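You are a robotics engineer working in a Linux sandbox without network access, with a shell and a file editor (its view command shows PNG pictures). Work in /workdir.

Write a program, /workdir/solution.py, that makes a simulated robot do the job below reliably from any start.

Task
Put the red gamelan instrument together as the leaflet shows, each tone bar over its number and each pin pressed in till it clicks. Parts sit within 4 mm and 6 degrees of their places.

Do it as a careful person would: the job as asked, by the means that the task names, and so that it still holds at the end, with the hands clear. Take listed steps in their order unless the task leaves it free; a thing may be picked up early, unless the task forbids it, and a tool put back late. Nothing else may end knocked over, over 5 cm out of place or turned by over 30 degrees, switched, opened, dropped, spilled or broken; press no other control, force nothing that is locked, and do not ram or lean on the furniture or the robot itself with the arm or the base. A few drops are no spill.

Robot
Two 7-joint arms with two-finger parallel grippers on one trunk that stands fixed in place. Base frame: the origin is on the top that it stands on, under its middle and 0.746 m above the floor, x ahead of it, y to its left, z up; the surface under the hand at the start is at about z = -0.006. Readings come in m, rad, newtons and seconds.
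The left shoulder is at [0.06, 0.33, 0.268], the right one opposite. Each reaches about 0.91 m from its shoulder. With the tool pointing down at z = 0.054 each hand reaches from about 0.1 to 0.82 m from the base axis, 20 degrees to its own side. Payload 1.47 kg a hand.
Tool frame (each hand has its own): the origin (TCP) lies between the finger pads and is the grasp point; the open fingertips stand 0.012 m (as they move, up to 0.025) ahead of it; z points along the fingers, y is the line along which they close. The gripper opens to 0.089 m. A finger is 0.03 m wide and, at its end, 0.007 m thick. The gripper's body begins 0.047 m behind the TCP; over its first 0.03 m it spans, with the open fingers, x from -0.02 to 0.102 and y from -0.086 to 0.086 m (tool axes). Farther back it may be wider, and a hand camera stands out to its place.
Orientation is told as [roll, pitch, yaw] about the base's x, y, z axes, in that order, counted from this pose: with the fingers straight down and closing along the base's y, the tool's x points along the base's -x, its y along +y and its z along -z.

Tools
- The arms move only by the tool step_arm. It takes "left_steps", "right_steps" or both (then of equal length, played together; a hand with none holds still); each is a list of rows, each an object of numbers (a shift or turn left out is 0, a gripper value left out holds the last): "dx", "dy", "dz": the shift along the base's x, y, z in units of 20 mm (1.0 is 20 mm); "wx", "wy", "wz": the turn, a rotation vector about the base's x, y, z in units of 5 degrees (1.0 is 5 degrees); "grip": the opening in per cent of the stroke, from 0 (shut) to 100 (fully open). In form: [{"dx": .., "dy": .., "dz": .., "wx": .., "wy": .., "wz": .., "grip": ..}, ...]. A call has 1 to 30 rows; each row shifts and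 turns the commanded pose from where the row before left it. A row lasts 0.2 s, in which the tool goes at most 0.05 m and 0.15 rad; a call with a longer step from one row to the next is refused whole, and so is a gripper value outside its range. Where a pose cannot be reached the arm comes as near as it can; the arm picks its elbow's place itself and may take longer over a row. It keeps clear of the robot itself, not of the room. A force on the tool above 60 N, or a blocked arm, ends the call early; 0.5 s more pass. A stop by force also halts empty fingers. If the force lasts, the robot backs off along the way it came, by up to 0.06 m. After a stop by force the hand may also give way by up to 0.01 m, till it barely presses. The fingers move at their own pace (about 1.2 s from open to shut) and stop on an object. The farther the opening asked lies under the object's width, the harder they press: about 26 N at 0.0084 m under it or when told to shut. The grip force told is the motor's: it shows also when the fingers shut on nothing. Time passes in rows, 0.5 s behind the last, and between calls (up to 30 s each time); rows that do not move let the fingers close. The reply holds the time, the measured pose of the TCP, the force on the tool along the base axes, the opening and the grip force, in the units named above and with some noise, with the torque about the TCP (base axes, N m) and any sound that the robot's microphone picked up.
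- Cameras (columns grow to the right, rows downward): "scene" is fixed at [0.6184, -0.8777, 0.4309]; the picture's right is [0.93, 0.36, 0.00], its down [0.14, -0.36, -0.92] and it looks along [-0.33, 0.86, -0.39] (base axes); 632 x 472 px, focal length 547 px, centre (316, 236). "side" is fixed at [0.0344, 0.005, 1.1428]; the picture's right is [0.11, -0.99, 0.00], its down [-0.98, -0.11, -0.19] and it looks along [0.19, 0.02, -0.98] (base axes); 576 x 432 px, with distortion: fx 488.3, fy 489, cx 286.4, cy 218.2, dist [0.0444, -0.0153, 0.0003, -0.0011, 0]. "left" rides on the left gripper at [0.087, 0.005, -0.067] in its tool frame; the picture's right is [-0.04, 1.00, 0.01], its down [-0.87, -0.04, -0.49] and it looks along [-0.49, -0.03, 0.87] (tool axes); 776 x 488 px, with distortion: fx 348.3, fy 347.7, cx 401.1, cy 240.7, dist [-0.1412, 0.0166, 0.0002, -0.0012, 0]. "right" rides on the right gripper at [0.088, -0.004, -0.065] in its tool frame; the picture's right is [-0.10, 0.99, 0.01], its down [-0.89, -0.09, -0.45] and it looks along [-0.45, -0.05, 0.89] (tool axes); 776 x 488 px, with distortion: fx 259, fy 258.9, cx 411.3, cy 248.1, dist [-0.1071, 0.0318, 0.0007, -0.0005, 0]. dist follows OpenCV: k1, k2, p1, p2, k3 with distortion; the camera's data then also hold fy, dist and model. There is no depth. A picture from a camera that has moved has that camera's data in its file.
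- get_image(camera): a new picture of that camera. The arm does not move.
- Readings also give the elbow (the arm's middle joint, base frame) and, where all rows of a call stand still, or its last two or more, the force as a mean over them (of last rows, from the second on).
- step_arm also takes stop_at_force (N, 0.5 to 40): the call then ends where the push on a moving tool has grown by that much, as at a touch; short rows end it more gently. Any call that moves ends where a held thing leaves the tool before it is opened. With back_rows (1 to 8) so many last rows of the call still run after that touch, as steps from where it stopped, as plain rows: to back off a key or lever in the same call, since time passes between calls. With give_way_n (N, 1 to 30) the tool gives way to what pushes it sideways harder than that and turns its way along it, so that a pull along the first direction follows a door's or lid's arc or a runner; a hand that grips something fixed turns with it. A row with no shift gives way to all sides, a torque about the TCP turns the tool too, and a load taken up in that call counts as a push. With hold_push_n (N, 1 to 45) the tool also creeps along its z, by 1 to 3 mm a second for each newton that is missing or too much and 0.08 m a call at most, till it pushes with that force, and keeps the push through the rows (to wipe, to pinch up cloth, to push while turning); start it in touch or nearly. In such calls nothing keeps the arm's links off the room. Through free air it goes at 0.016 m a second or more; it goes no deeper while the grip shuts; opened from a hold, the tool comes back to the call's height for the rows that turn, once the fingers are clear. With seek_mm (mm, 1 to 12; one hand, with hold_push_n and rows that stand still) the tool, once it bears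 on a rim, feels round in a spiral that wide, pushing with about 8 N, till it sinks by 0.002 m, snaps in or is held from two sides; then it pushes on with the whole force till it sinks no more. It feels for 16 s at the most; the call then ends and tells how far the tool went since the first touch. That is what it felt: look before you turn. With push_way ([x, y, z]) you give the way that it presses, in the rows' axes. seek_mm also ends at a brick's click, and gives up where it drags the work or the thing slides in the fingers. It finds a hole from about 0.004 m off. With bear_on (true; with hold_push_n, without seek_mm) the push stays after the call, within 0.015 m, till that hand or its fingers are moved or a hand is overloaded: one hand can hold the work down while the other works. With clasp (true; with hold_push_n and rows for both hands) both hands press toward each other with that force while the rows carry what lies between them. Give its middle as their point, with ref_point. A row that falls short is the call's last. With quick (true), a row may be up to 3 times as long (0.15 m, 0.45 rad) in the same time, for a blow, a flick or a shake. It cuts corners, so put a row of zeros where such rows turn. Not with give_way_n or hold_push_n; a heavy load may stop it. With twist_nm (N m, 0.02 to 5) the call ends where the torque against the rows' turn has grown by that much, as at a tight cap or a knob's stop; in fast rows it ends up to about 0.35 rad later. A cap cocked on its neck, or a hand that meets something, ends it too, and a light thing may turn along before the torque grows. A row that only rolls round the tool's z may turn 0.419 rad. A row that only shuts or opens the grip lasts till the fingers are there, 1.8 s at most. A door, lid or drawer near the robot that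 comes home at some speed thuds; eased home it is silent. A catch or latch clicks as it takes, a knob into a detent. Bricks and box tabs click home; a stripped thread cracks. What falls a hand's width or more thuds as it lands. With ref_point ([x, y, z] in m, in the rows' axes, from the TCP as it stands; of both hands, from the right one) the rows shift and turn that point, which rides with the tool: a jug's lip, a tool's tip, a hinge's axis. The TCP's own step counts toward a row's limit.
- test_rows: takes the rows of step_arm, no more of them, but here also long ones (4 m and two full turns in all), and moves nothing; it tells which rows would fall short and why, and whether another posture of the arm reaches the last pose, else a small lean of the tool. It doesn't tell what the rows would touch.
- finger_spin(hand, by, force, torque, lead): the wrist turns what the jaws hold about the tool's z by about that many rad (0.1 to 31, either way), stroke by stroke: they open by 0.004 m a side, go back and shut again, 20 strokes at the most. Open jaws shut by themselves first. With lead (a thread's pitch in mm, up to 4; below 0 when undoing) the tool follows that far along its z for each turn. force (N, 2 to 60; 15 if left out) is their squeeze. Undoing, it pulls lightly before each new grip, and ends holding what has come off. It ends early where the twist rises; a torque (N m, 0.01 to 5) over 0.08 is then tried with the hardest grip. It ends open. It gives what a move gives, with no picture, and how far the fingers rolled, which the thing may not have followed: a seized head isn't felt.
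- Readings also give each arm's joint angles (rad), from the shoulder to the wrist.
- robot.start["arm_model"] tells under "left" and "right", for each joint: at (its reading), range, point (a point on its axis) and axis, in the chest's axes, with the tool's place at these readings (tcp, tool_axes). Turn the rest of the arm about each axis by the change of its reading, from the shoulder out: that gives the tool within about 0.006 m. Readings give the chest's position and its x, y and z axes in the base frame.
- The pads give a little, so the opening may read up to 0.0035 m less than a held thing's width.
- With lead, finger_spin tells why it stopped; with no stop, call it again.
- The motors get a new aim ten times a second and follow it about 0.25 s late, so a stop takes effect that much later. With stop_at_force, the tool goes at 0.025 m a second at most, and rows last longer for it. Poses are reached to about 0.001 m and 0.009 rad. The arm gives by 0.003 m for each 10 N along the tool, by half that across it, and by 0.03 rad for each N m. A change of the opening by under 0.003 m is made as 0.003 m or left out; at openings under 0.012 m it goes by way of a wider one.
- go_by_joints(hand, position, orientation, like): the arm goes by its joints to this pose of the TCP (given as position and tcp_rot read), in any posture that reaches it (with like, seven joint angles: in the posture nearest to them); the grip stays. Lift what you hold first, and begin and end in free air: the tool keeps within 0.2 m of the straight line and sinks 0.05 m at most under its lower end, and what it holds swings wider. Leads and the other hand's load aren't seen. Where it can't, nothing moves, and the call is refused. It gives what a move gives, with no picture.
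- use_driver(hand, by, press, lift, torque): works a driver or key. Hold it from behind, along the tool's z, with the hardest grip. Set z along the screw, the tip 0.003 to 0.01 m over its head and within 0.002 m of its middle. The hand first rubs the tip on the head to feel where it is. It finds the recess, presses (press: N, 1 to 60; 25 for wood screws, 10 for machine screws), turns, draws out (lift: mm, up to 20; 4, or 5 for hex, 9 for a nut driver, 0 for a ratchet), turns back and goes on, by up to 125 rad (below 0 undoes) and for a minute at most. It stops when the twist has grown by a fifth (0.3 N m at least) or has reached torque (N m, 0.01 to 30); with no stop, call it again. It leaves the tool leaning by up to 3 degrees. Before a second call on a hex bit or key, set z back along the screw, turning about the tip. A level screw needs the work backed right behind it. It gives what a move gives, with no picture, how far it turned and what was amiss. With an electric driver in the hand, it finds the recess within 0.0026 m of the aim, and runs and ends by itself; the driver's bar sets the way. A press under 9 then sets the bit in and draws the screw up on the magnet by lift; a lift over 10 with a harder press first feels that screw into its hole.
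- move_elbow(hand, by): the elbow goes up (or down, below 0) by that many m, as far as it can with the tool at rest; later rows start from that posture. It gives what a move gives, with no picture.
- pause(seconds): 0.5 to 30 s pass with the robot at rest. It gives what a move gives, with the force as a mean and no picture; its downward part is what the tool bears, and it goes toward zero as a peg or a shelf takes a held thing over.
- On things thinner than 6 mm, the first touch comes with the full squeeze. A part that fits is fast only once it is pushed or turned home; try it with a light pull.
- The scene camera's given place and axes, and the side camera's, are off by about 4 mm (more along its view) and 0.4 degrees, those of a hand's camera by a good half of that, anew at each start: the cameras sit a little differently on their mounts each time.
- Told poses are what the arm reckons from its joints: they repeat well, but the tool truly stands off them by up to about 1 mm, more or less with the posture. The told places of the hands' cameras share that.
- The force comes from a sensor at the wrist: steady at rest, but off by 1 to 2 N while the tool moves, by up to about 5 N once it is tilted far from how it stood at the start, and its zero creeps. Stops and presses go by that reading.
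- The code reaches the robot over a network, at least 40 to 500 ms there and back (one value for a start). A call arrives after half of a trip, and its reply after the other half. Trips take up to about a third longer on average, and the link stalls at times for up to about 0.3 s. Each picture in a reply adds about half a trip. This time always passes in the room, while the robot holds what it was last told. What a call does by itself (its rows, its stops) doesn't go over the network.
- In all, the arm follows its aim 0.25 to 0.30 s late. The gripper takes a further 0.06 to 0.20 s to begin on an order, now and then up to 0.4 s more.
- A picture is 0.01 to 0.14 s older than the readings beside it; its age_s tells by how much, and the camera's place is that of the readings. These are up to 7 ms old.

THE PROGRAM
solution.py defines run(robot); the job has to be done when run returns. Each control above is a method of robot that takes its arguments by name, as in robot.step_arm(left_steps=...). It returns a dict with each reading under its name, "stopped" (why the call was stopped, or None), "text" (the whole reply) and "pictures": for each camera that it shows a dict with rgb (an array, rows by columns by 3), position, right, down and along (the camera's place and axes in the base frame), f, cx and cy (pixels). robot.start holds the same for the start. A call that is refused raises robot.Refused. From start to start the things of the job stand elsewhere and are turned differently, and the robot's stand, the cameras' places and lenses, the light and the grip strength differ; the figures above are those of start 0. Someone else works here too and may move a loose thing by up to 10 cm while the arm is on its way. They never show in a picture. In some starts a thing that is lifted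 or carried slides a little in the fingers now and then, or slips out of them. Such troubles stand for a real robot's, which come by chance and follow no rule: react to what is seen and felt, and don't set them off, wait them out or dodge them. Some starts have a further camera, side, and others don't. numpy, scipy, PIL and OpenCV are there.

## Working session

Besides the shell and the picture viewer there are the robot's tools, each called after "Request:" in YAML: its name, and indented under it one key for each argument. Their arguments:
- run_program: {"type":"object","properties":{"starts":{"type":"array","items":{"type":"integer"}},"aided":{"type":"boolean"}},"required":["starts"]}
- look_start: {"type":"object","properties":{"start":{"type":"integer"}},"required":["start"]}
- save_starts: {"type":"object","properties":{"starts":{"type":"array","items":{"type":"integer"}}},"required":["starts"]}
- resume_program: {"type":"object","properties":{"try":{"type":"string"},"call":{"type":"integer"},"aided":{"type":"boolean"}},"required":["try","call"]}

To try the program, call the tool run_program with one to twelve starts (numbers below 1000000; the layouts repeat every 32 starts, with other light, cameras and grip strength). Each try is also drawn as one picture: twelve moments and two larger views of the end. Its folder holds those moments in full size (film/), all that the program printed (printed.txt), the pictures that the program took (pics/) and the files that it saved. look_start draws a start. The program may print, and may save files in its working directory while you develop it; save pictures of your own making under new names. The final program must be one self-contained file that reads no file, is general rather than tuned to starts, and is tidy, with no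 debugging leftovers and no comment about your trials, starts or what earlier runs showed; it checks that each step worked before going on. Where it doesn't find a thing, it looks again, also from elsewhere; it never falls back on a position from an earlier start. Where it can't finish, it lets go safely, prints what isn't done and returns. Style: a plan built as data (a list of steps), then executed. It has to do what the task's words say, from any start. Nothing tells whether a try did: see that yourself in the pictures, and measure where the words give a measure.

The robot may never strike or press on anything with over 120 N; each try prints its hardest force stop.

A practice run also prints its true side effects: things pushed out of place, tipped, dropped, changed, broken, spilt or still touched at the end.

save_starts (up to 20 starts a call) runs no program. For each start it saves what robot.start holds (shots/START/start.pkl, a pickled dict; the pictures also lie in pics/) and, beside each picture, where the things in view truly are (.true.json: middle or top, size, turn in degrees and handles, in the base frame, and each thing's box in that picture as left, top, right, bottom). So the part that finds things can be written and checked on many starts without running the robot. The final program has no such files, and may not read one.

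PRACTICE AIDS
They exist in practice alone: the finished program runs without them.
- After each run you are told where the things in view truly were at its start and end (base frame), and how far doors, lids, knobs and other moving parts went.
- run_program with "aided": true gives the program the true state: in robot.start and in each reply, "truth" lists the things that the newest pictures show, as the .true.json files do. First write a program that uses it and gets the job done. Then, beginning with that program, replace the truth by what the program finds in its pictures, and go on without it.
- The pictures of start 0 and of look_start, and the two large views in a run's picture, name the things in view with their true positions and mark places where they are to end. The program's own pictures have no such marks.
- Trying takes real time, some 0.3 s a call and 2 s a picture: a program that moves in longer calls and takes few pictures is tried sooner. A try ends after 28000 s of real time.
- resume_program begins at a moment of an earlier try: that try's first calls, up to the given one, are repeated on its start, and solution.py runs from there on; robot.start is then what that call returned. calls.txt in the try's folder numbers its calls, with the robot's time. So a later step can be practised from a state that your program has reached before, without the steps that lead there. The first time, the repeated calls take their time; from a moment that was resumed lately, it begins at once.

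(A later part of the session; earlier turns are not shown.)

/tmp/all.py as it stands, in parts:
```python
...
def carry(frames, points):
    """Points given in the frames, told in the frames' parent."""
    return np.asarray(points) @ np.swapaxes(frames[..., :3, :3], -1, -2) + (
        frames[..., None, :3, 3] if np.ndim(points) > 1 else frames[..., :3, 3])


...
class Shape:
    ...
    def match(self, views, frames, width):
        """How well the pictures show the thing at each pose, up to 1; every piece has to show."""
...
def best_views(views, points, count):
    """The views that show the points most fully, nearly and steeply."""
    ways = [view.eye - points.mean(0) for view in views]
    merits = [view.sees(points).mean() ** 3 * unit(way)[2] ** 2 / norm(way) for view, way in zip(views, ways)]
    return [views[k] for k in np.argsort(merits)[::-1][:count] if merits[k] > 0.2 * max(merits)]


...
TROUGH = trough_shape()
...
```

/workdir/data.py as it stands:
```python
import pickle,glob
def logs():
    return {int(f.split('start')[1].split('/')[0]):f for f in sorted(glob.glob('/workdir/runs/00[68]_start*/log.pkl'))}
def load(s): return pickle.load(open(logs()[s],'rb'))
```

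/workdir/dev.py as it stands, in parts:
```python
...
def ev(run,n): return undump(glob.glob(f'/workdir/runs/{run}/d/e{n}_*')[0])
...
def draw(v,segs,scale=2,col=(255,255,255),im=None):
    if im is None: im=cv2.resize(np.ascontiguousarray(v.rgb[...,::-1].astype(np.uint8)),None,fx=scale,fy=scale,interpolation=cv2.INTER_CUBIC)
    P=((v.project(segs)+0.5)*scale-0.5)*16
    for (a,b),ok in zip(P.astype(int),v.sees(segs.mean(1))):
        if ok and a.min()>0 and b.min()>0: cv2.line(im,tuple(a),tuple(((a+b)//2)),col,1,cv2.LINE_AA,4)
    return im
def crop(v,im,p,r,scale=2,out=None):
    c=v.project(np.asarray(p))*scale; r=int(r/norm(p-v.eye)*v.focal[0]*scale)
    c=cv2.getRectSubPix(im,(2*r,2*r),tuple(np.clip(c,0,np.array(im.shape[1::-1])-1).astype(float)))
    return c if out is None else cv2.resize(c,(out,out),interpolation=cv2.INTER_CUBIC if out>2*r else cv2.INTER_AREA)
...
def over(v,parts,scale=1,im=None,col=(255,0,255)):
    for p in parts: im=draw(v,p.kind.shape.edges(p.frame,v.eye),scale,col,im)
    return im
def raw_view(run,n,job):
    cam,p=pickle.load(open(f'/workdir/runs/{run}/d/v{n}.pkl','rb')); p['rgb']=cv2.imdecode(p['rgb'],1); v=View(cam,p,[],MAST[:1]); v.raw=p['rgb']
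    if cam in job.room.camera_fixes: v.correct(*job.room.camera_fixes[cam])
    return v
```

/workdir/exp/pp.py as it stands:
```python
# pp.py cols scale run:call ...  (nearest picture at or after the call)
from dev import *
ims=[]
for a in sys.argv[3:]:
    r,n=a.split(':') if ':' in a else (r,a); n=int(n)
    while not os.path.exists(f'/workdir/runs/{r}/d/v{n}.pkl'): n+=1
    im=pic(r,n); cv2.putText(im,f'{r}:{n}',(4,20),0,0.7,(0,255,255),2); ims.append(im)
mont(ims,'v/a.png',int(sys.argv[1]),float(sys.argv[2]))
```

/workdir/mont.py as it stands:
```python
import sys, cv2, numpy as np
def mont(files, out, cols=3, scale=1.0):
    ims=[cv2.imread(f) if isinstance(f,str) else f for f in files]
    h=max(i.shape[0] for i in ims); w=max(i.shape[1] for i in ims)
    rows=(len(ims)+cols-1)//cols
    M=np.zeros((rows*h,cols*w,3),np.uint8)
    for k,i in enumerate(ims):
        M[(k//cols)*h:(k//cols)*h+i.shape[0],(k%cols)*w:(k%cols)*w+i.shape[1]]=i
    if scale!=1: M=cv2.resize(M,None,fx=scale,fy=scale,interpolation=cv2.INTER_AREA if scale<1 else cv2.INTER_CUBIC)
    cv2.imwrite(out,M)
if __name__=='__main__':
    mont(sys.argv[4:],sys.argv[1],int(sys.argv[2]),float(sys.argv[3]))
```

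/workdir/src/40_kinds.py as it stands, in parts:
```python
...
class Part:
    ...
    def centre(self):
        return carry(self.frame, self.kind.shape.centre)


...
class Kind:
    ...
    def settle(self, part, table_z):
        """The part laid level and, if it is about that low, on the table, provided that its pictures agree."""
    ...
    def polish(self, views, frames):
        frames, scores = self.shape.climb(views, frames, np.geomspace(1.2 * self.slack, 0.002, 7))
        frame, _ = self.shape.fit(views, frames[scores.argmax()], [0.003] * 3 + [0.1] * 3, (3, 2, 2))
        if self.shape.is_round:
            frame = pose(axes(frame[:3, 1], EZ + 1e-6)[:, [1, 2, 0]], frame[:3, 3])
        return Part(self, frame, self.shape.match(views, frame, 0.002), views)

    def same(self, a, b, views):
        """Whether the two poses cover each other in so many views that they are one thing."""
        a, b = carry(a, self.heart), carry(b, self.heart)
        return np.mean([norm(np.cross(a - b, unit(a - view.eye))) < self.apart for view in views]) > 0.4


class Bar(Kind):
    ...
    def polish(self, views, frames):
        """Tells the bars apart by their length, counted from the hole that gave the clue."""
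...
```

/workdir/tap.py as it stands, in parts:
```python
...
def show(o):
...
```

```bash
cd /workdir && for r in 018_start12 018_start0 018_start14 018_start24; do echo $r; grep 'follow_trough' runs/$r/log.txt | grep -v '!!'| sed 's/^\[\([0-9]*\) [0-9]*s\].*-> \[/\1 /; s/\].*//' | awk '{d=sqrt($2*$2+$3*$3); n++; if(d>1.3||$4>1||$4<-1) printf "%s(%s,%s,%s) ", $1,$2,$3,$4} END{print " of",n}'; done
cat > /tmp/a.py <<'E'
from dev import *
c=ev('018_start12',92); job=c['job']; room=job.room
v=raw_view('018_start12',463,job)
c2=ev('018_start12',93); 
im=draw(v,carry(room.trough,TROUGH.segments*room.scale),2)
im=draw(v,carry(c2['job'].room.trough,TROUGH.segments*room.scale),2,(0,255,0),im)
cv2.imwrite('v/a.png',im)
E
./py /tmp/a.py
```

```text
018_start12
182(1.,-1.,-0.6) 463(-2.,-2.7,1.8) 493(2.1,2.8,-1.7) 590(-1.5,-2.7,1.8) 638(2.2,3.2,-1.9) 1161(-1.5,-2.4,1.4) 1226(0.9,2.9,-1.4)  of 99
018_start0
168(1.2,-0.9,-0.4) 195(-1.3,0.5,0.2) 353(1.4,0.1,0.1)  of 22
018_start14
514(-1.6,-1.,0.3)  of 27
018_start24
 of 19
```

View /workdir/v/a.png

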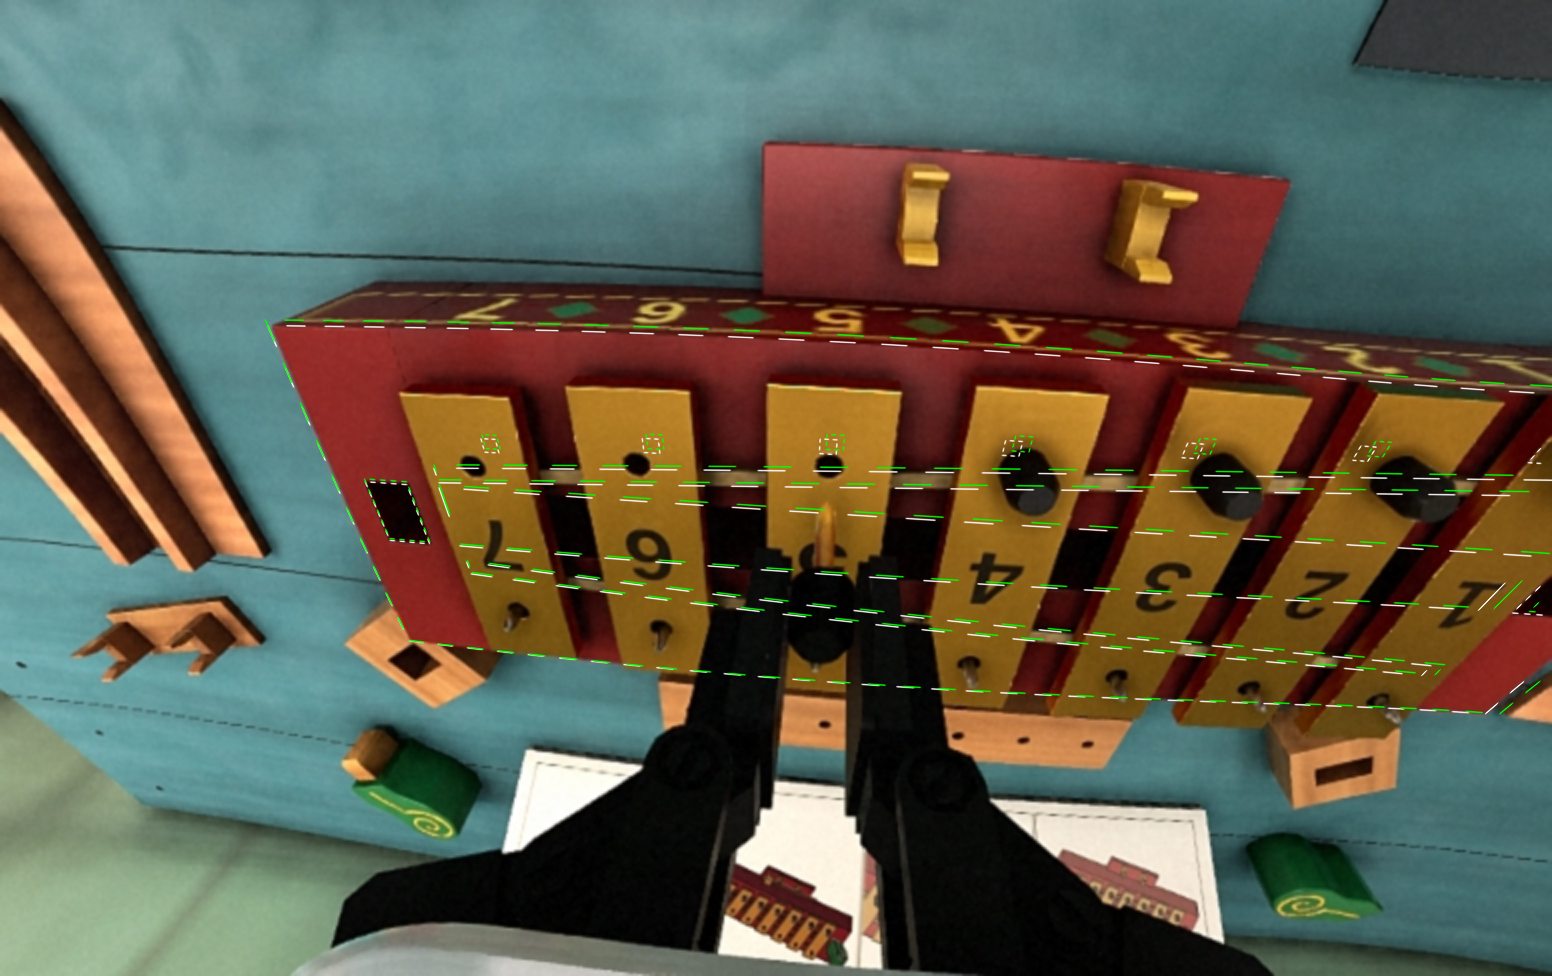

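```bash
cd /workdir && cat > exp/short.py <<'E'
import re,sys,glob,numpy as np
for f in sorted(sum((glob.glob(f'runs/{a}*/log.txt') for a in sys.argv[1:]),[])):
    out=[];prev=None
    for l in open(f):
        m=re.match(r'\[(\d+) \d+s\]\s+\. (\w) st \[(.*?)\](.*)p \[(.*?)\] F \[(.*?)\]',l)
        if not m: continue
        d,p,F=(np.array(m.group(k).split(),float) for k in (3,5,6))
        if 'stop_at_f=8' in m.group(4): out.append(f"{m.group(1)}:{p[2]-(prev[2]+d[2]+5):.1f}({np.hypot(*F[:2]):.0f})")
        prev=p
    print(f.split('/')[1],*out)
E
python3 exp/short.py 014 015 018; grep HELD runs/018*/log.txt | grep pin | head -30 | cut -d/ -f2- | cut -c1-90
```

```text
015_start0 285:2.4(1) 330:1.1(1) 377:4.9(2) 445:6.9(1) 603:2.3(2) 713:5.2(2)
015_start12
015_start15 243:0.9(0) 324:6.9(2) 369:2.3(1) 416:6.3(1) 503:7.5(1) 583:7.6(2) 650:1.6(0)
015_start30 365:1.8(1) 411:2.4(1) 460:1.5(2) 506:1.7(1) 549:6.8(0) 622:3.0(1) 722:2.4(1)
018_start0 310:4.7(1) 357:9.6(2) 406:2.8(2) 519:10.3(1) 619:5.3(1) 1444:6.5(2)
018_start12 270:3.0(1) 311:3.5(1) 378:2.7(1) 420:3.7(1) 467:15.8(2) 1200:12.5(0)
018_start14 308:4.5(1) 354:3.2(1) 395:4.1(1) 437:4.5(1) 478:2.7(1) 518:3.7(0) 567:4.1(1)
018_start24 251:2.9(2) 295:1.9(0) 346:1.2(1) 414:7.3(1) 463:7.4(1)
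018_start0/log.txt:[306 629s]    . HELD pin [1.  0.4 0.4] tilt 0
018_start0/log.txt:[353 716s]    . HELD pin [-2.  -0.7  4.3] tilt 2
018_start0/log.txt:[402 806s]    . HELD pin [ 0.6 -0.8 -1.8] tilt 0
018_start0/log.txt:[515 1033s]    . HELD pin [-1.5 -0.2  0.3] tilt 0
018_start0/log.txt:[615 1234s]    . HELD pin [-0.7  0.8 -0.3] tilt 1
018_start12/log.txt:[266 498s]    . HELD pin [ 1.2 -0.4 -0.6] tilt 0
018_start12/log.txt:[307 576s]    . HELD pin [-0.4 -0.5 -0.5] tilt 0
018_start12/log.txt:[374 705s]    . HELD pin [ 1.2 -0.1 -0. ] tilt 0
018_start12/log.txt:[416 778s]    . HELD pin [ 0.8  0.1 -0.9] tilt 1
018_start12/log.txt:[796 1390s]    . HELD pin [ 0.7 -0.2 -1.2] tilt 0
018_start12/log.txt:[801 1396s]    . HELD pin [ 0.9 -0.4 -0.9] tilt 0
018_start12/log.txt:[806 1402s]    . HELD pin [ 0.8 -0.5 -0.8] tilt 1
018_start12/log.txt:[811 1408s]    . HELD pin [ 0.9  0.3 -0.6] tilt 0
018_start12/log.txt:[816 1414s]    . HELD pin [ 0.8  0.2 -0.3] tilt 0
018_start12/log.txt:[821 1420s]    . HELD pin [ 1.1 -0.2 -0.4] tilt 0
018_start12/log.txt:[826 1426s]    . HELD pin [ 1.5 -0.6 -0.2] tilt 0
018_start12/log.txt:[831 1432s]    . HELD pin [ 1.1 -0.  -0.9] tilt 1
018_start12/log.txt:[836 1439s]    . HELD pin [ 0.8 -0.4 -0.7] tilt 1
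018_start12/log.txt:[841 1445s]    . HELD pin [ 0.4 -0.3 -0.7] tilt 0
018_start12/log.txt:[942 1605s]    . HELD pin [ 0.6  0.1 -0.4] tilt 0
018_start12/log.txt:[947 1611s]    . HELD pin [ 1.1  0.3 -0.4] tilt 0
018_start12/log.txt:[952 1617s]    . HELD pin [ 0.8  0.  -0.4] tilt 0
018_start12/log.txt:[956 1621s]    . HELD pin [ 0.3 -0.3 -0.6] tilt 1
018_start12/log.txt:[961 1627s]    . HELD pin [ 0.6 -0.7 -1.1] tilt 1
018_start12/log.txt:[965 1631s]    . HELD pin [ 0.5 -0.4 -0.3] tilt 2
018_start12/log.txt:[970 1637s]    . HELD pin [ 0.3 -0.5 -0.7] tilt 1
018_start12/log.txt:[974 1642s]    . HELD pin [ 0.6  0.1 -1. ] tilt 2
018_start12/log.txt:[979 1648s]    . HELD pin [ 0.5 -0.5 -1. ] tilt 2
018_start12/log.txt:[983 1652s]    . HELD pin [ 0.1 -0.3 -0.7] tilt 1
018_start14/log.txt:[350 726s]    . HELD pin [-0.3 -0.3 -0.6] tilt 0
```

```bash
cd /workdir && ./lg 018_start12 586 631 130; grep REFUSED runs/018*/log.txt | sed 's/\([0-9]\.[0-9][0-9][0-9]\)[0-9]*/\1/g' | cut -c6-260
```

```text
[586 1049s] r st [-4.8 -0.4 -12.9] sf=4.0 p [253.4 126.7 126.5] F [0.6 0.2 -0.1] w 13.7
[587 1050s] r st [-0.1 -0. -13.2] sf=4.0 p [253.5 126.5 120.8] F [0.5 0.4 0.3] w 13.7 TOUCH
[588 1051s] r st [0. 0. 12.5] p [253.4 126.2 133.5] F [0.4 0.1 -0.5] w 13.7
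[589 1052s] r st [4. 0.4 5.8] sf=6.0 p [257.8 126.7 138.8] F [0.6 0.4 -0.3] w 13.7
[590 1052s] follow_trough -> [-1.5 -2.7 1.8 0. 0. 0.1] (0.0s)
[590 1052s] seen_near -> [0.6 0.8 0. -0. 0. 0.6] (0.0s)
[591 1054s] r st [0.7 0.4 -10.7] sf=4.0 p [258. 127. 128.6] F [0.2 0.4 0. ] w 13.7
[592 1056s] r st [0.5 0.1 -13.5] sf=4.0 p [258.2 127.3 118.6] F [0.2 1.2 0.9] w 13.7 TOUCH
[593 1058s] r st [0. 0. 16.5] p [257.9 127. 135.2] F [0.2 0.2 -0.4] w 13.7
[594 1059s] r st [-3.2 0.9 5.9] sf=6.0 p [255. 128.2 140.9] F [0.5 0.3 -0.3] w 13.7
[595 1059s] follow_trough -> [-0.6 -0.4 0.3 0. 0. -0. ] (0.0s)
[595 1059s] seen_near -> [-0.3 0.5 0. -0. 0. 6.1] (0.0s)
[596 1061s] r st [0. -0.8 -12.5] sf=4.0 p [255.2 127.5 128. ] F [0.4 0.5 -0.1] w 13.7
[597 1062s] r st [-0.2 -0.1 -12.6] sf=4.0 p [255.4 127.2 119. ] F [0.6 0.4 0.5] w 13.7 TOUCH
[598 1064s] r st [0. 0. 16.4] p [254.8 128. 135.6] F [0.4 0.5 -0.2] w 13.7
[599 1065s] r st [-0.6 0.5 5.8] sf=6.0 p [254.5 128.5 141.2] F [0.5 0.3 -0.1] w 13.7
[600 1065s] follow_trough -> [-0.2 0.3 0.2 0. 0. 0. ] (0.0s)
[600 1065s] seen_near -> None (0.1s)
[601 1067s] r st [0.1 -2.2 -12.6] sf=4.0 p [254.8 125.5 128.4] F [0.4 0.6 -0.1] w 13.7
[602 1069s] r st [-0.2 0.8 -12.8] sf=4.0 p [254.8 126.1 120.9] F [0.2 0.6 0.2] w 13.7 TOUCH
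[603 1070s] r st [0. 0. 14.7] p [254.5 125.6 135.7] F [0.4 0.4 -0.2] w 13.7
[604 1071s] r st [-0. 3.2 5.9] sf=6.0 p [254.1 129.3 141.2] F [0.2 0.4 -0.2] w 13.7
[605 1071s] follow_trough -> [0.3 -0.2 -0.2 0. 0. 0. ] (0.0s)
[605 1071s] seen_near -> [1.7 0.9 0. -0. 0. 1.8] (0.0s)
[606 1073s] r st [-4.7 -4. -12.9] sf=4.0 p [249.5 125.1 128.5] F [0.5 0.4 -0.2] w 13.7
[607 1074s] r st [-0.1 0.2 -13.2] sf=4.0 p [249.6 125.4 120.8] F [0.4 0.7 0.3] w 13.7 TOUCH
[608 1075s] r st [0. 0. 14.5] p [250. 125.7 135.6] F [0.4 0.5 -0.4] w 13.7
[609 1076s] r st [4.3 2.8 5.7] sf=6.0 p [254. 128. 141.1] F [0.4 0.3 -0.7] w 13.7
[610 1076s] follow_trough -> [-0.2 0. 0.2 0. 0. -0. ] (0.0s)
[610 1076s] seen_near -> None (0.0s)
[611 1078s] r st [6.3 1. -12.6] sf=4.0 p [260. 129.3 128.1] F [0.4 0.3 -0.2] w 13.7
[612 1080s] r st [0.3 -0.3 -12.6] sf=4.0 p [260.4 129. 120.9] F [0.4 0.4 0.2] w 13.7 TOUCH
[613 1082s] r st [0. 0. 14.6] p [259.8 129.1 135. ] F [0.3 0.5 -0.4] w 13.7
[614 1082s] r st [-5.5 -0.4 6.5] sf=6.0 p [253.5 128.7 142.1] F [0.5 0.4 -0.1] w 13.7
[615 1082s] follow_trough -> [0.2 0.2 -0.1 0. 0. 0. ] (0.0s)
[615 1082s] seen_near -> [1.8 0.9 0. -0. 0. 1.7] (0.1s)
[616 1085s] r st [-6.9 -3.5 -13.7] sf=4.0 p [247.1 125.1 128.1] F [0.3 0.6 -0.3] w 13.7
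[617 1086s] r st [-0.5 0.1 -12.7] sf=4.0 p [247.5 125.2 120.7] F [0.6 0.4 0.2] w 13.7 TOUCH
[618 1088s] r st [0. 0. 14.7] p [247.1 124.8 135.3] F [0.2 0.3 -0.3] w 13.7
[619 1089s] r st [7.4 3.6 6.1] sf=6.0 p [254.3 128.1 141.5] F [0.4 0.3 -0.4] w 13.7
[620 1089s] follow_trough -> [-0.1 0. 0.2 0. 0. -0. ] (0.0s)
[620 1089s] seen_near -> [1.8 0.7 0. -0. 0. 1.7] (0.0s)
[621 1091s] r st [10.1 -1.9 -12.9] sf=4.0 p [264.5 126.7 128.6] F [0.5 0.3 -0.2] w 13.7
[622 1093s] r st [-0.1 -0.5 -13. ] sf=4.0 p [264.7 126.3 120.9] F [0.1 0.1 0.4] w 13.7 TOUCH
[623 1094s] r st [0. 0. 14.7] p [263.8 126. 134.9] F [0.3 0.3 -0.5] w 13.7
[623 1094s] !! insert e110 the pin does not go in
[623 1094s] !! carry_out e103 the pin does not go in
[624 1095s] r st [0 0 0] p [264. 126.3 135.1] F [0.3 0.5 0. ] w 13.7
[624 1095s] >> set_down e111 right
[625 1097s] r st [0. 0. 64.9] p [263.7 125.7 199.6] F [0.4 0.3 -0.3] w 13.7
[626 1099s] r go p [459.4 -148. 200.2] F [0.4 0.4 -0.4] w 13.7
[627 1106s] r st [0.6 -2. -131.9] sf=6.0 p [460.2 -152.3 67.7] F [0.4 0.4 -0.4] w 13.7
[628 1108s] r st [-0.2 2.3 -49.4] sf=3 p [460.5 -152.1 58.4] F [0.7 0.2 0.2] w 13.7 TOUCH
[629 1109s] r st [0 0 0] p [460.5 -152.1 58.3] F [0.5 0.3 -0.3] w 23.6
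[630 1111s] r st [0. 0. 30.] sf=20 p [460.1 -152.4 88.3] F [0.6 0.7 -0.5] w 23.6
[631 1112s] r st [0. 0. 85.6] p [459.6 -152.5 173.6] F [0.2 0.6 -0.9] w 23.6
[631 1112s] >> carry_out e112 press in the pin of tone bar 5
018_start0/log.txt:[452 901s] REFUSED go_by_joints {'hand': 'right', 'position': [0.349, -0.252, 0.559], 'like': [0.261, -0.278, 0.0, 1.309, 0.000, 2.110, 0.223], 'orientation': [-2.216e-08, 9.778e-08, -3.102]} it found no way there; nothing moved
018_start0/log.txt:[453 901s] REFUSED go_by_joints {'hand': 'right', 'position': [0.319, -0.180, 0.559], 'like': [0.523, -0.278, 0.0, 1.309, 0.000, 2.110, 0.223], 'orientation': [-2.216e-08, 9.778e-08, -2.840]} it found no way there; nothing moved
018_start0/log.txt:[1030 1891s] REFUSED go_by_joints {'hand': 'right', 'position': [0.382, 0.059, 0.207], 'like': [0.729, -0.099, 0.0, 2.469, 1.772, 0.601, 0.605], 'orientation': [-0.479, -0.956, 1.996]} it found no way there; nothing moved
018_start0/log.txt:[1056 1938s] REFUSED go_by_joints {'hand': 'right', 'position': [0.215, -0.485, 0.559], 'like': [-0.785, -0.504, 0.0, 1.477, 0.000, 2.168, -2.0], 'orientation': [6.003e-08, -2.747e-08, -1.926]} it found no way there; nothing moved
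018_start0/log.txt:[2082 3638s] REFUSED go_by_joints {'hand': 'right', 'position': [0.111, 0.119, 0.209], 'like': [1.355, 0.273, 0.0, 1.730, 0.190, 1.532, -1.872], 'orientation': [-0.335, 0.281, -0.007]} it found no way there; nothing moved
018_start12/log.txt:[508 916s] REFUSED go_by_joints {'hand': 'left', 'position': [0.152, 0.200, 0.177], 'like': [-0.095, -1.397, 0.0, 3.119, 0.573, 1.706, -2.646], 'orientation': [-0.409, 0.505, 0.488]} it found no way there; nothing moved
018_start12/log.txt:[525 948s] REFUSED go_by_joints {'hand': 'right', 'position': [0.375, 0.068, 0.186], 'like': [0.930, -0.072, 0.0, 2.572, 0.185, -0.015, -0.816], 'orientation': [0.428, 0.514, -1.466]} it found no way there; nothing moved
018_start24/log.txt:[375 748s] REFUSED go_by_joints {'hand': 'right', 'position': [0.384, 0.068, 0.172], 'like': [0.739, 0.019, 0.0, 2.390, 1.550, 0.598, 0.828], 'orientation': [-0.238, -0.875, 1.849]} it found no way there; nothing moved
```

```bash
cd /workdir && ./py exp/pp.py 2 1.0 018_start12:491 499 585 600 796 942
```

```text
(no output)
```

View /workdir/v/a.png

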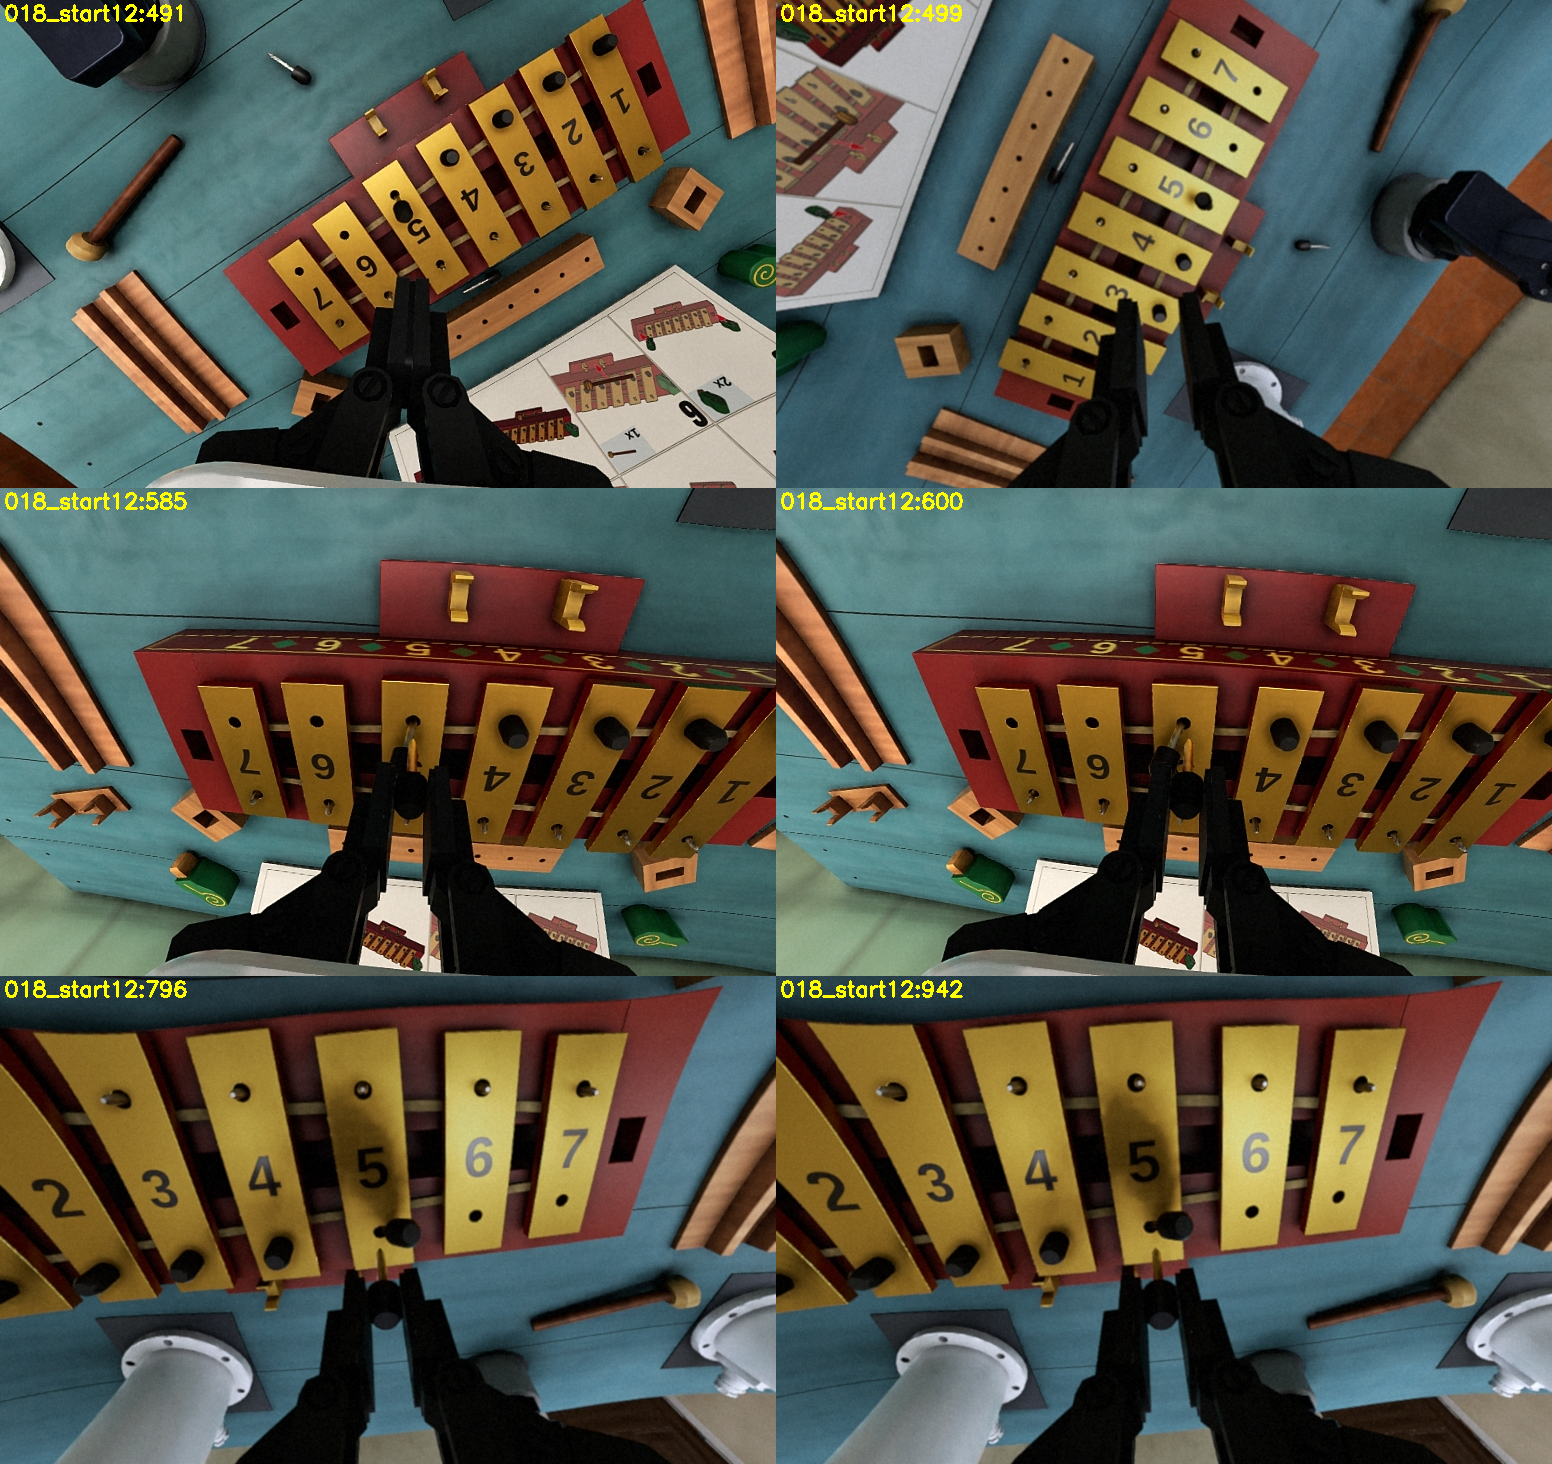

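```bash
cd /workdir && cat > /tmp/a.py <<'E'
from dev import *
c=ev('018_start12',96); job=c['job']; room=job.room; kind,views,*rest=c['args']; print(rest,[show(p) for p in job.stock.loose if p.kind is kind])
for p in job.stock.loose:
    if p.kind is kind and p.centre[2]>0.05:
        near=best_views(views,p.points,4); print(len(near)); q=kind.polish(near,p.frame[None]); print(show(q),q.frame[:3,1]); q=kind.settle(q,room.table_z); print(show(q),[kind.same(q.frame,o.frame,q.views) for o in room.seated if o.kind is kind])
        mont([crop(v,over(v,[q],4),q.centre,0.06,4,400) for v in views],'v/a.png',3)
E
./py /tmp/a.py; ./evl 018_start12 631 1245 | grep -v 'HELD\|seen_near\|follow_t' | cut -c1-130
```

```text
[4, array([0.255, 0.128, 0.075]), 0.07] ['<pin [395.962 162.7     6.267] 0.91>', '<pin [101.483 100.346   6.267] 0.90>', '<pin [541.999 413.772  41.567] 0.49>', '<pin [706.38  707.384  22.227] 0.46>', '<pin [375.024 137.412  23.719] 0.45>', '<pin [363.638 231.011  22.564] 0.44>', '<pin [361.569 251.798  20.333] 0.44>', '<pin [374.537 168.997  23.719] 0.42>', '<pin [360.756 353.645  23.719] 0.42>', '<pin [374.874  81.855  18.952] 0.42>', '<pin [376.829  89.179  51.188] 0.37>', '<pin [379.11   48.012  23.719] 0.36>', '<pin [461.729 120.008  17.503] 0.48>', '<pin [255.324 128.299  74.562] 1.00>']
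3
<pin [379.679  91.485  54.044] 0.12> [0.085 0.358 0.93 ]
<pin [381.117  92.758  54.356] 0.12> [np.False_, np.False_, np.False_, np.False_]
3
<pin [265.371 128.955  74.327] 0.26> [ 0.233 -0.323  0.917]
<pin [269.01  125.278  74.243] 0.33> [np.False_, np.False_, np.False_, np.False_]
[631 1112s] >> carry_out e112 press in the pin of b 5
[638 1121s] sits e113 press in the pin of b 5 -> False
[644 1126s] sits e114 lay b 5 over its number -> True
[651 1136s] take_stock e115 pin 0.07 -> <pin [461 -151 23] 0.54>
[651 1136s] take_stock e116 pin 0.2 -> <pin [461 -151 23] 0.56> <pin [388 3.7 26] 0.39>
[657 1145s] take_stock e117 pin 0.07 -> <pin [396 162 6.3] 0.93> <pin [375 117 23] 0.48> <pin [373 103 23] 0.43>
[657 1145s] choose e118 <pin [396 162 6.3] 0.93> -> Way(13 left use 1 c 0.5 w 5 o 12)
[663 1163s] !! pick_up e119 the fingers did not get hold of the pin
[663 1163s] !! carry_out e112 the fingers did not get hold of the pin
[664 1164s] >> carry_out e120 press in the pin of b 5
[670 1169s] sits e121 press in the pin of b 5 -> False
[676 1175s] sits e122 lay b 5 over its number -> True
[683 1184s] take_stock e123 pin 0.07 -> <pin [457 -157 24] 0.51>
[689 1191s] take_stock e124 pin 0.07 -> <pin [395 162 6.3] 0.93> <pin [373 125 17] 0.47> <pin [370 102 21] 0.43> <pin [370 174 23]
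[689 1191s] choose e125 <pin [395 162 6.3] 0.93> -> Way(15 left use 1 c 0.5 w 5 o 12)
[694 1208s] !! pick_up e126 the fingers did not get hold of the pin
[694 1208s] !! carry_out e120 the fingers did not get hold of the pin
[695 1209s] >> carry_out e127 press in the pin of b 5
[701 1214s] sits e128 press in the pin of b 5 -> False
[707 1220s] sits e129 lay b 5 over its number -> True
[713 1226s] take_stock e130 pin 0.07 -> <pin [396 162 6.3] 0.93> <pin [374 145 23] 0.50> <pin [376 103 23] 0.47> <pin [375 124 23]
[713 1226s] choose e131 <pin [396 162 6.3] 0.93> -> Way(16 right use 2 c 1.0 w 47 o 59)
[720 1252s] !! pick_up e132 the fingers did not get hold of the pin
[720 1252s] !! carry_out e127 the fingers did not get hold of the pin
[721 1253s] >> carry_out e133 press in the pin of b 5
[729 1263s] sits e134 press in the pin of b 5 -> False
[735 1268s] sits e135 lay b 5 over its number -> True
[742 1278s] take_stock e136 pin 0.07 -> <pin [456 -151 21] 0.55>
[748 1285s] take_stock e137 pin 0.07 -> <pin [531 398 19] 0.47>
[754 1291s] take_stock e138 pin 0.07 -> <pin [396 162 6.3] 0.93> <pin [374 98 60] 0.46> <pin [371 147 23] 0.45> <pin [374 130 23] 
[754 1291s] choose e139 <pin [396 162 6.3] 0.93> -> Way(19 right use 2 c 1.6 w 47 o 59)
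[762 1318s] >> set_down e141 right
[774 1343s] take_stock e142 pin 0.07 -> <pin [111 67 6.3] 0.94>
[774 1343s] choose e143 <pin [111 67 6.3] 0.94> -> Way(1.8 right use 1 c 0.1 w 5 o 17)
[783 1363s] >> hand_over e145 right
[791 1380s] >> insert e146 left press in the pin of b 5
[844 1450s] !! insert e146 the pin does not go in
[844 1450s] !! carry_out e133 the pin does not go in
[845 1451s] >> set_down e147 left
[852 1468s] >> carry_out e148 press in the pin of b 5
[858 1473s] sits e149 press in the pin of b 5 -> False
[864 1479s] sits e150 lay b 5 over its number -> False
[864 1479s] !! carry_out e148 b 5 has left its place
[864 1479s] >> carry_out e151 lay b 5 over its number
[870 1485s] sits e152 lay b 5 over its number -> False
[876 1491s] take_stock e153 b 5 0.07 -> <b 5 [295 124 58] 0.88>
[876 1491s] choose e154 <b 5 [295 124 58] 0.88> -> Way(3.9 right use 0 c 1.4 w 35 o 47)
[887 1512s] >> insert e156 right lay b 5 over its number
[890 1516s] measure_load e157 right -> [0.6 0.1 -0.2 0. -0.2 0. ]
[897 1526s] sits e158 lay b 5 over its number -> True
[897 1526s] >> carry_out e159 press in the pin of b 5
[905 1539s] sits e160 press in the pin of b 5 -> False
[911 1546s] sits e161 lay b 5 over its number -> True
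[917 1553s] take_stock e162 pin 0.07 -> <pin [519 -51 6.3] 0.92>
[917 1553s] choose e163 <pin [519 -51 6.3] 0.92> -> Way(1.9 right use 1 c 0.3 w 5 o 17)
[927 1578s] >> hand_over e165 right
[935 1592s] >> insert e166 left press in the pin of b 5
[986 1657s] !! insert e166 the pin does not go in
[986 1657s] !! carry_out e159 the pin does not go in
[987 1658s] >> set_down e167 left
[994 1675s] >> carry_out e168 press in the pin of b 5
[1000 1680s] sits e169 press in the pin of b 5 -> True
[1004 1689s] >> press right press in the pin of b 5
[1018 1709s] >> carry_out e170 press in the pin of b 6
[1025 1717s] take_stock e171 pin 0.07 -> <pin [281 -71 6.3] 0.84>
[1025 1717s] choose e172 <pin [281 -71 6.3] 0.84> -> Way(3.3 left use 1 c 0.7 w 5 o 12)
[1034 1739s] !! pick_up e173 the pin slipped
[1034 1739s] !! carry_out e170 the pin slipped
[1034 1739s] >> carry_out e174 press in the pin of b 6
[1041 1746s] take_stock e175 pin 0.07 -> <pin [290 -48 10] 0.46>
[1041 1746s] take_stock e176 pin 0.2 -> <pin [290 -48 10] 0.46> <pin [129 -122 20] 0.40> <pin [217 84 20] 0.36> <pin [145 -144 29]
[1048 1757s] take_stock e177 pin 0.07 ->
[1054 1764s] take_stock e178 pin 0.07 -> <pin [536 395 19] 0.42> <pin [469 432 20 ] 0.36>
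[1061 1774s] take_stock e179 pin 0.07 -> <pin [715 709 23] 0.49> <pin [717 657 6.3] 0.39> <pin [716 643 6.3] 0.39> <pin [713 668 2
[1067 1782s] take_stock e180 pin 0.07 -> <pin [358 386 24] 0.53> <pin [360 366 24] 0.52> <pin [362 318 31] 0.48> <pin [357 354 23]
[1074 1792s] take_stock e181 pin 0.07 -> <pin [715 658 19] 0.46> <pin [714 677 19 ] 0.46> <pin [715 708 20] 0.41> <pin [717 631 18
[1080 1801s] take_stock e182 pin 0.07 ->
[1088 1814s] take_stock e183 pin 0.07 -> <pin [372 90 23] 0.49> <pin [373 67 23] 0.48> <pin [375 106 23] 0.48> <pin [372 149 23] 0
[1094 1824s] take_stock e184 pin 0.07 ->
[1101 1833s] take_stock e185 pin 0.07 ->
[1108 1842s] take_stock e186 pin 0.07 -> <pin [372 92 23] 0.55> <pin [369 153 23] 0.54> <pin [370 125 23] 0.53> <pin [368 177 23] 
[1142 1886s] take_stock e187 pin -> <pin [460 -152 23] 0.62> <pin [372 175 23] 0.45> <pin [-14 52 70] 0.43> <pin [378 -18 27] 0.43
[1150 1909s] take_stock e188 pin 0.07 -> <pin [457 -153 20] 0.56>
[1150 1909s] choose e189 <pin [457 -153 20] 0.56> -> Way(1.4 right use 0 c 0.0 w 13 o 25)
[1158 1926s] >> insert e191 right press in the pin of b 6
[1202 1986s] >> press right press in the pin of b 6
[1219 2008s] !! press the pin did not click home
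[1219 2008s] !! carry_out e174 the pin did not click home
[1220 2008s] >> carry_out e192 press in the pin of b 6
[1226 2014s] sits e193 press in the pin of b 6 -> True
[1227 2016s] >> press right press in the pin of b 6
[1241 2036s] !! press the pin did not click home
[1241 2036s] !! carry_out e192 the pin did not click home
[1242 2037s] >> carry_out e194 press in the pin of b 6
```

View /workdir/v/a.png

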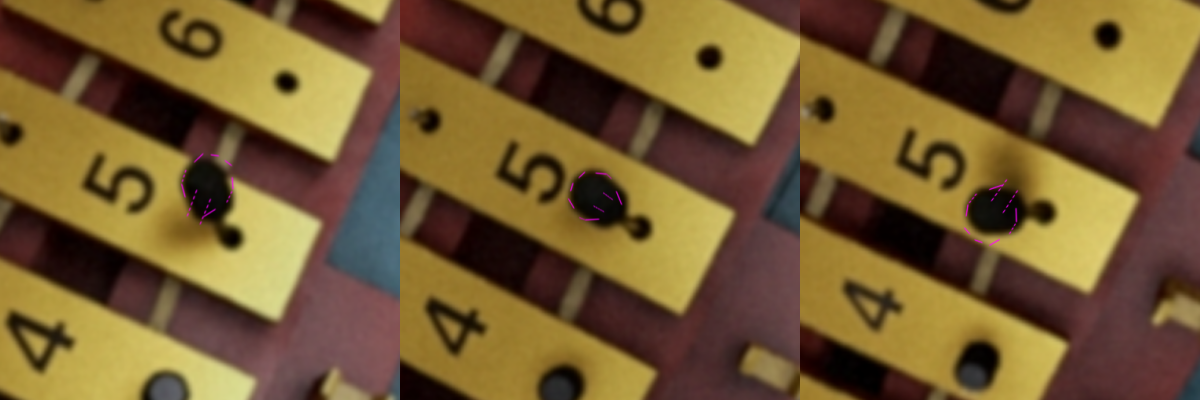

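```bash
cd /workdir && ./lg 018_start12 657 663 130 | grep -v take_st; ./lg 018_start12 690 694 130; ./lg 018_start12 714 720 130; ./lg 018_start12 755 766 130;  ./evl 018_start24 474 900 | grep 'choose\|!! pick' | cut -c1-120; ./py exp/pk.py 018_start12:119 126 132 140
```

```text
[657 1145s] choose e118 <pin [396. 162.6 6.3] 0.93> -> Way(13.9 left use 1 c 0.5 w 5 o 12) (2.7s)
[657 1145s] >> pick_up e119 <pin [396. 162.6 6.3] 0.93> Way(13.9 left use 1 c 0.5 w 5 o 12)
[658 1152s] l go p [395.7 151.7 174. ] F [-0.2 0.9 -0.1] w 14.8
[659 1153s] l st [0 0 0] p [395.8 151.7 173.8] F [-0.2 0.7 0. ] w 12.2
[660 1158s] l st [-0.2 -0.4 -97. ] sf=6.0 p [395.8 151.1 76.1] F [0. 0.9 -0.1] w 12.2
[662 1160s] l st [-0.2 0.2 -49.3] sf=4.0 p [396.1 151.4 40.5] F [0. 0.6 0. ] w 12.2 TOUCH
[663 1163s] l st [0. 0.1 50. ] sf=20 p [395.9 151.2 90.9] F [0. 0.6 -0.3] w 12.2
[663 1163s] !! pick_up e119 the fingers did not get hold of the pin
[663 1163s] !! carry_out e112 the fingers did not get hold of the pin
[690 1198s] l go p [395. 151.8 173.7] F [-0.2 0.7 0. ] w 12.2
[691 1202s] l st [0.5 -0.5 -96.9] sf=6.0 p [395.7 151. 77.3] F [0. 0.7 0.2] w 12.2
[693 1205s] l st [-0.2 0.3 -50.5] sf=4.0 p [396.1 151.7 40.7] F [0.3 0.7 0.4] w 12.2 TOUCH
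[694 1208s] l st [-0.1 -0.1 50. ] sf=20 p [395.6 151.4 90.5] F [-0.1 0.9 0.2] w 12.2
[694 1208s] !! pick_up e126 the fingers did not get hold of the pin
[694 1208s] !! carry_out e120 the fingers did not get hold of the pin
[714 1237s] l go p [215.2 485.9 560.1] F [-0.1 0.6 0. ] w 12.2
[715 1239s] r go p [396.1 161.5 173.3] F [-0.1 0.2 -0.2] w 23.6
[716 1241s] r st [0 0 0] p [396.1 161.5 174.3] F [0.4 0.7 0.3] w 58.9
[717 1246s] r st [-0.1 0.1 -100.4] sf=6.0 p [396.2 162.1 73.1] F [0.3 0.6 -0.1] w 58.9
[719 1249s] r st [-0.2 -0.5 -49.2] sf=4.0 p [396.6 161.7 44.5] F [0.6 0.6 0.5] w 58.9 TOUCH
[720 1252s] r st [0.1 -0.5 50. ] sf=20 p [396.1 161.7 93.9] F [0.3 0.6 -0.1] w 58.9
[720 1252s] !! pick_up e132 the fingers did not get hold of the pin
[720 1252s] !! carry_out e127 the fingers did not get hold of the pin
[755 1302s] l go p [215.7 485.3 560.2] F [-0.1 0.7 0.2] w 12.2
[756 1305s] r go p [387.1 161.2 173.6] F [0.2 0.5 -0.2] w 58.9
[757 1310s] r st [-0.4 0.6 -99.7] sf=6.0 p [387. 161.9 73.6] F [0.5 0.6 -0.1] w 58.9
[759 1313s] r st [-0.3 -0.1 -49.7] sf=4.0 p [386.9 161.9 24.5] F [0.6 0.6 0. ] w 58.9
[760 1315s] r st [0 0 0] p [386.7 161.9 24.5] F [0.5 0.6 0.3] w 46.4
[761 1317s] r st [0. 0. 30.] sf=40 p [386.8 161.7 54.3] F [0.3 0.8 -0.2] w 46.4
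[762 1318s] r st [0. 0. 119.6] p [386.4 161.3 173.2] F [0.3 0.5 -0.3] w 46.4
[762 1318s] >> set_down e141 right
[763 1323s] r go p [120.1 75.1 174. ] F [0.4 0.7 -0.1] w 46.4
[764 1330s] r st [-0.1 -0.1 -139.5] sf=6.0 p [120.4 75.3 33.7] F [0.5 0.6 0.1] w 46.4
[765 1332s] r st [-0.4 -0.3 -49.2] sf=3 p [120.2 75.7 24.4] F [0.4 0.6 0.6] w 46.4 TOUCH
[766 1333s] r st [0 0 0] p [120.2 75.6 24.3] F [0.4 0.8 0.1] w 56.2
[482 945s] choose e94 <pin [157 309 3. ] 0.94> -> Way(10 left use 2 c 1.7 w 14 o 20)
[489 962s] !! pick_up e95 the fingers did not get hold of the pin
[496 970s] choose e98 <pin [158 309 3. ] 0.93> -> Way(13 left use 2 c 1.7 w 14 o 20)
[502 986s] !! pick_up e99 the fingers did not get hold of the pin
[509 993s] choose e102 <pin [158 309 3. ] 0.94> -> Way(15 left use 2 c 1.7 w 14 o 20)
[514 1008s] !! pick_up e103 the fingers did not get hold of the pin
[527 1027s] choose e107 <pin [158 309 3. ] 0.94> -> Way(18 left use 2 c 1.7 w 14 o 20)
[532 1042s] !! pick_up e108 the fingers did not get hold of the pin
[539 1050s] choose e111 <pin [158 309 3. ] 0.93> -> Way(20 left use 2 c 1.7 w 14 o 20)
[544 1066s] !! pick_up e112 the fingers did not get hold of the pin
[557 1084s] choose e116 <pin [158 309 3. ] 0.91> -> Way(24 left use 2 c 2.1 w 14 o 26)
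[564 1103s] !! pick_up e117 the fingers did not get hold of the pin
[589 1136s] choose e123 <pin [158 309 3. ] 0.93> -> Way(25 left use 2 c 1.7 w 14 o 20)
[596 1154s] !! pick_up e124 the fingers did not get hold of the pin
[640 1213s] choose e133 <pin [158 309 3. ] 0.94> -> Way(28 left use 2 c 1.7 w 14 o 20)
[645 1228s] !! pick_up e134 the fingers did not get hold of the pin
[676 1269s] choose e141 <pin [158 309 3. ] 0.94> -> Way(31 left use 2 c 1.7 w 14 o 20)
[682 1286s] !! pick_up e142 the fingers did not get hold of the pin
[707 1318s] choose e148 <pin [450 123 20] 0.58> -> Way(7.1 right use 0 c 0.5 w 14 o 26)
[714 1339s] !! pick_up e149 the pin is no longer where it was
[753 1401s] choose e158 <pin [159 309 3. ] 0.91> -> Way(33 left use 2 c 2.1 w 14 o 26)
[760 1418s] !! pick_up e159 the fingers did not get hold of the pin
[797 1468s] choose e167 <pin [158 308 3. ] 0.94> -> Way(35 left use 2 c 1.7 w 14 o 20)
[804 1486s] !! pick_up e168 the fingers did not get hold of the pin
018_start12:119 <pin [395.959 162.649   6.267] 0.93> true [(array([396., 163.,   6.]), -92.0)] table -0.7 sc 0.931 axis [ 0.032  0.999 -0.   ] lean 0.0 tcp [395.592 151.253  26.772]
126 <pin [395.804 162.743   6.267] 0.93> true [(array([396., 163.,   6.]), -92.0)] table -0.7 sc 0.931 axis [0.031 1.    0.   ] lean 0.0 tcp [395.455 151.346  26.772]
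132 <pin [396.035 162.772   6.267] 0.93> true [(array([396., 163.,   6.]), -92.0)] table -0.7 sc 0.931 axis [0.03 1.   0.  ] lean 0.0 tcp [396.    161.609  23.898]
140 <pin [396.085 162.63    6.267] 0.93> true [(array([396., 163.,   6.]), -92.0)] table -0.7 sc 0.931 axis [ 0.034  0.999 -0.   ] lean 0.0 tcp [386.743 161.779  23.898]
```

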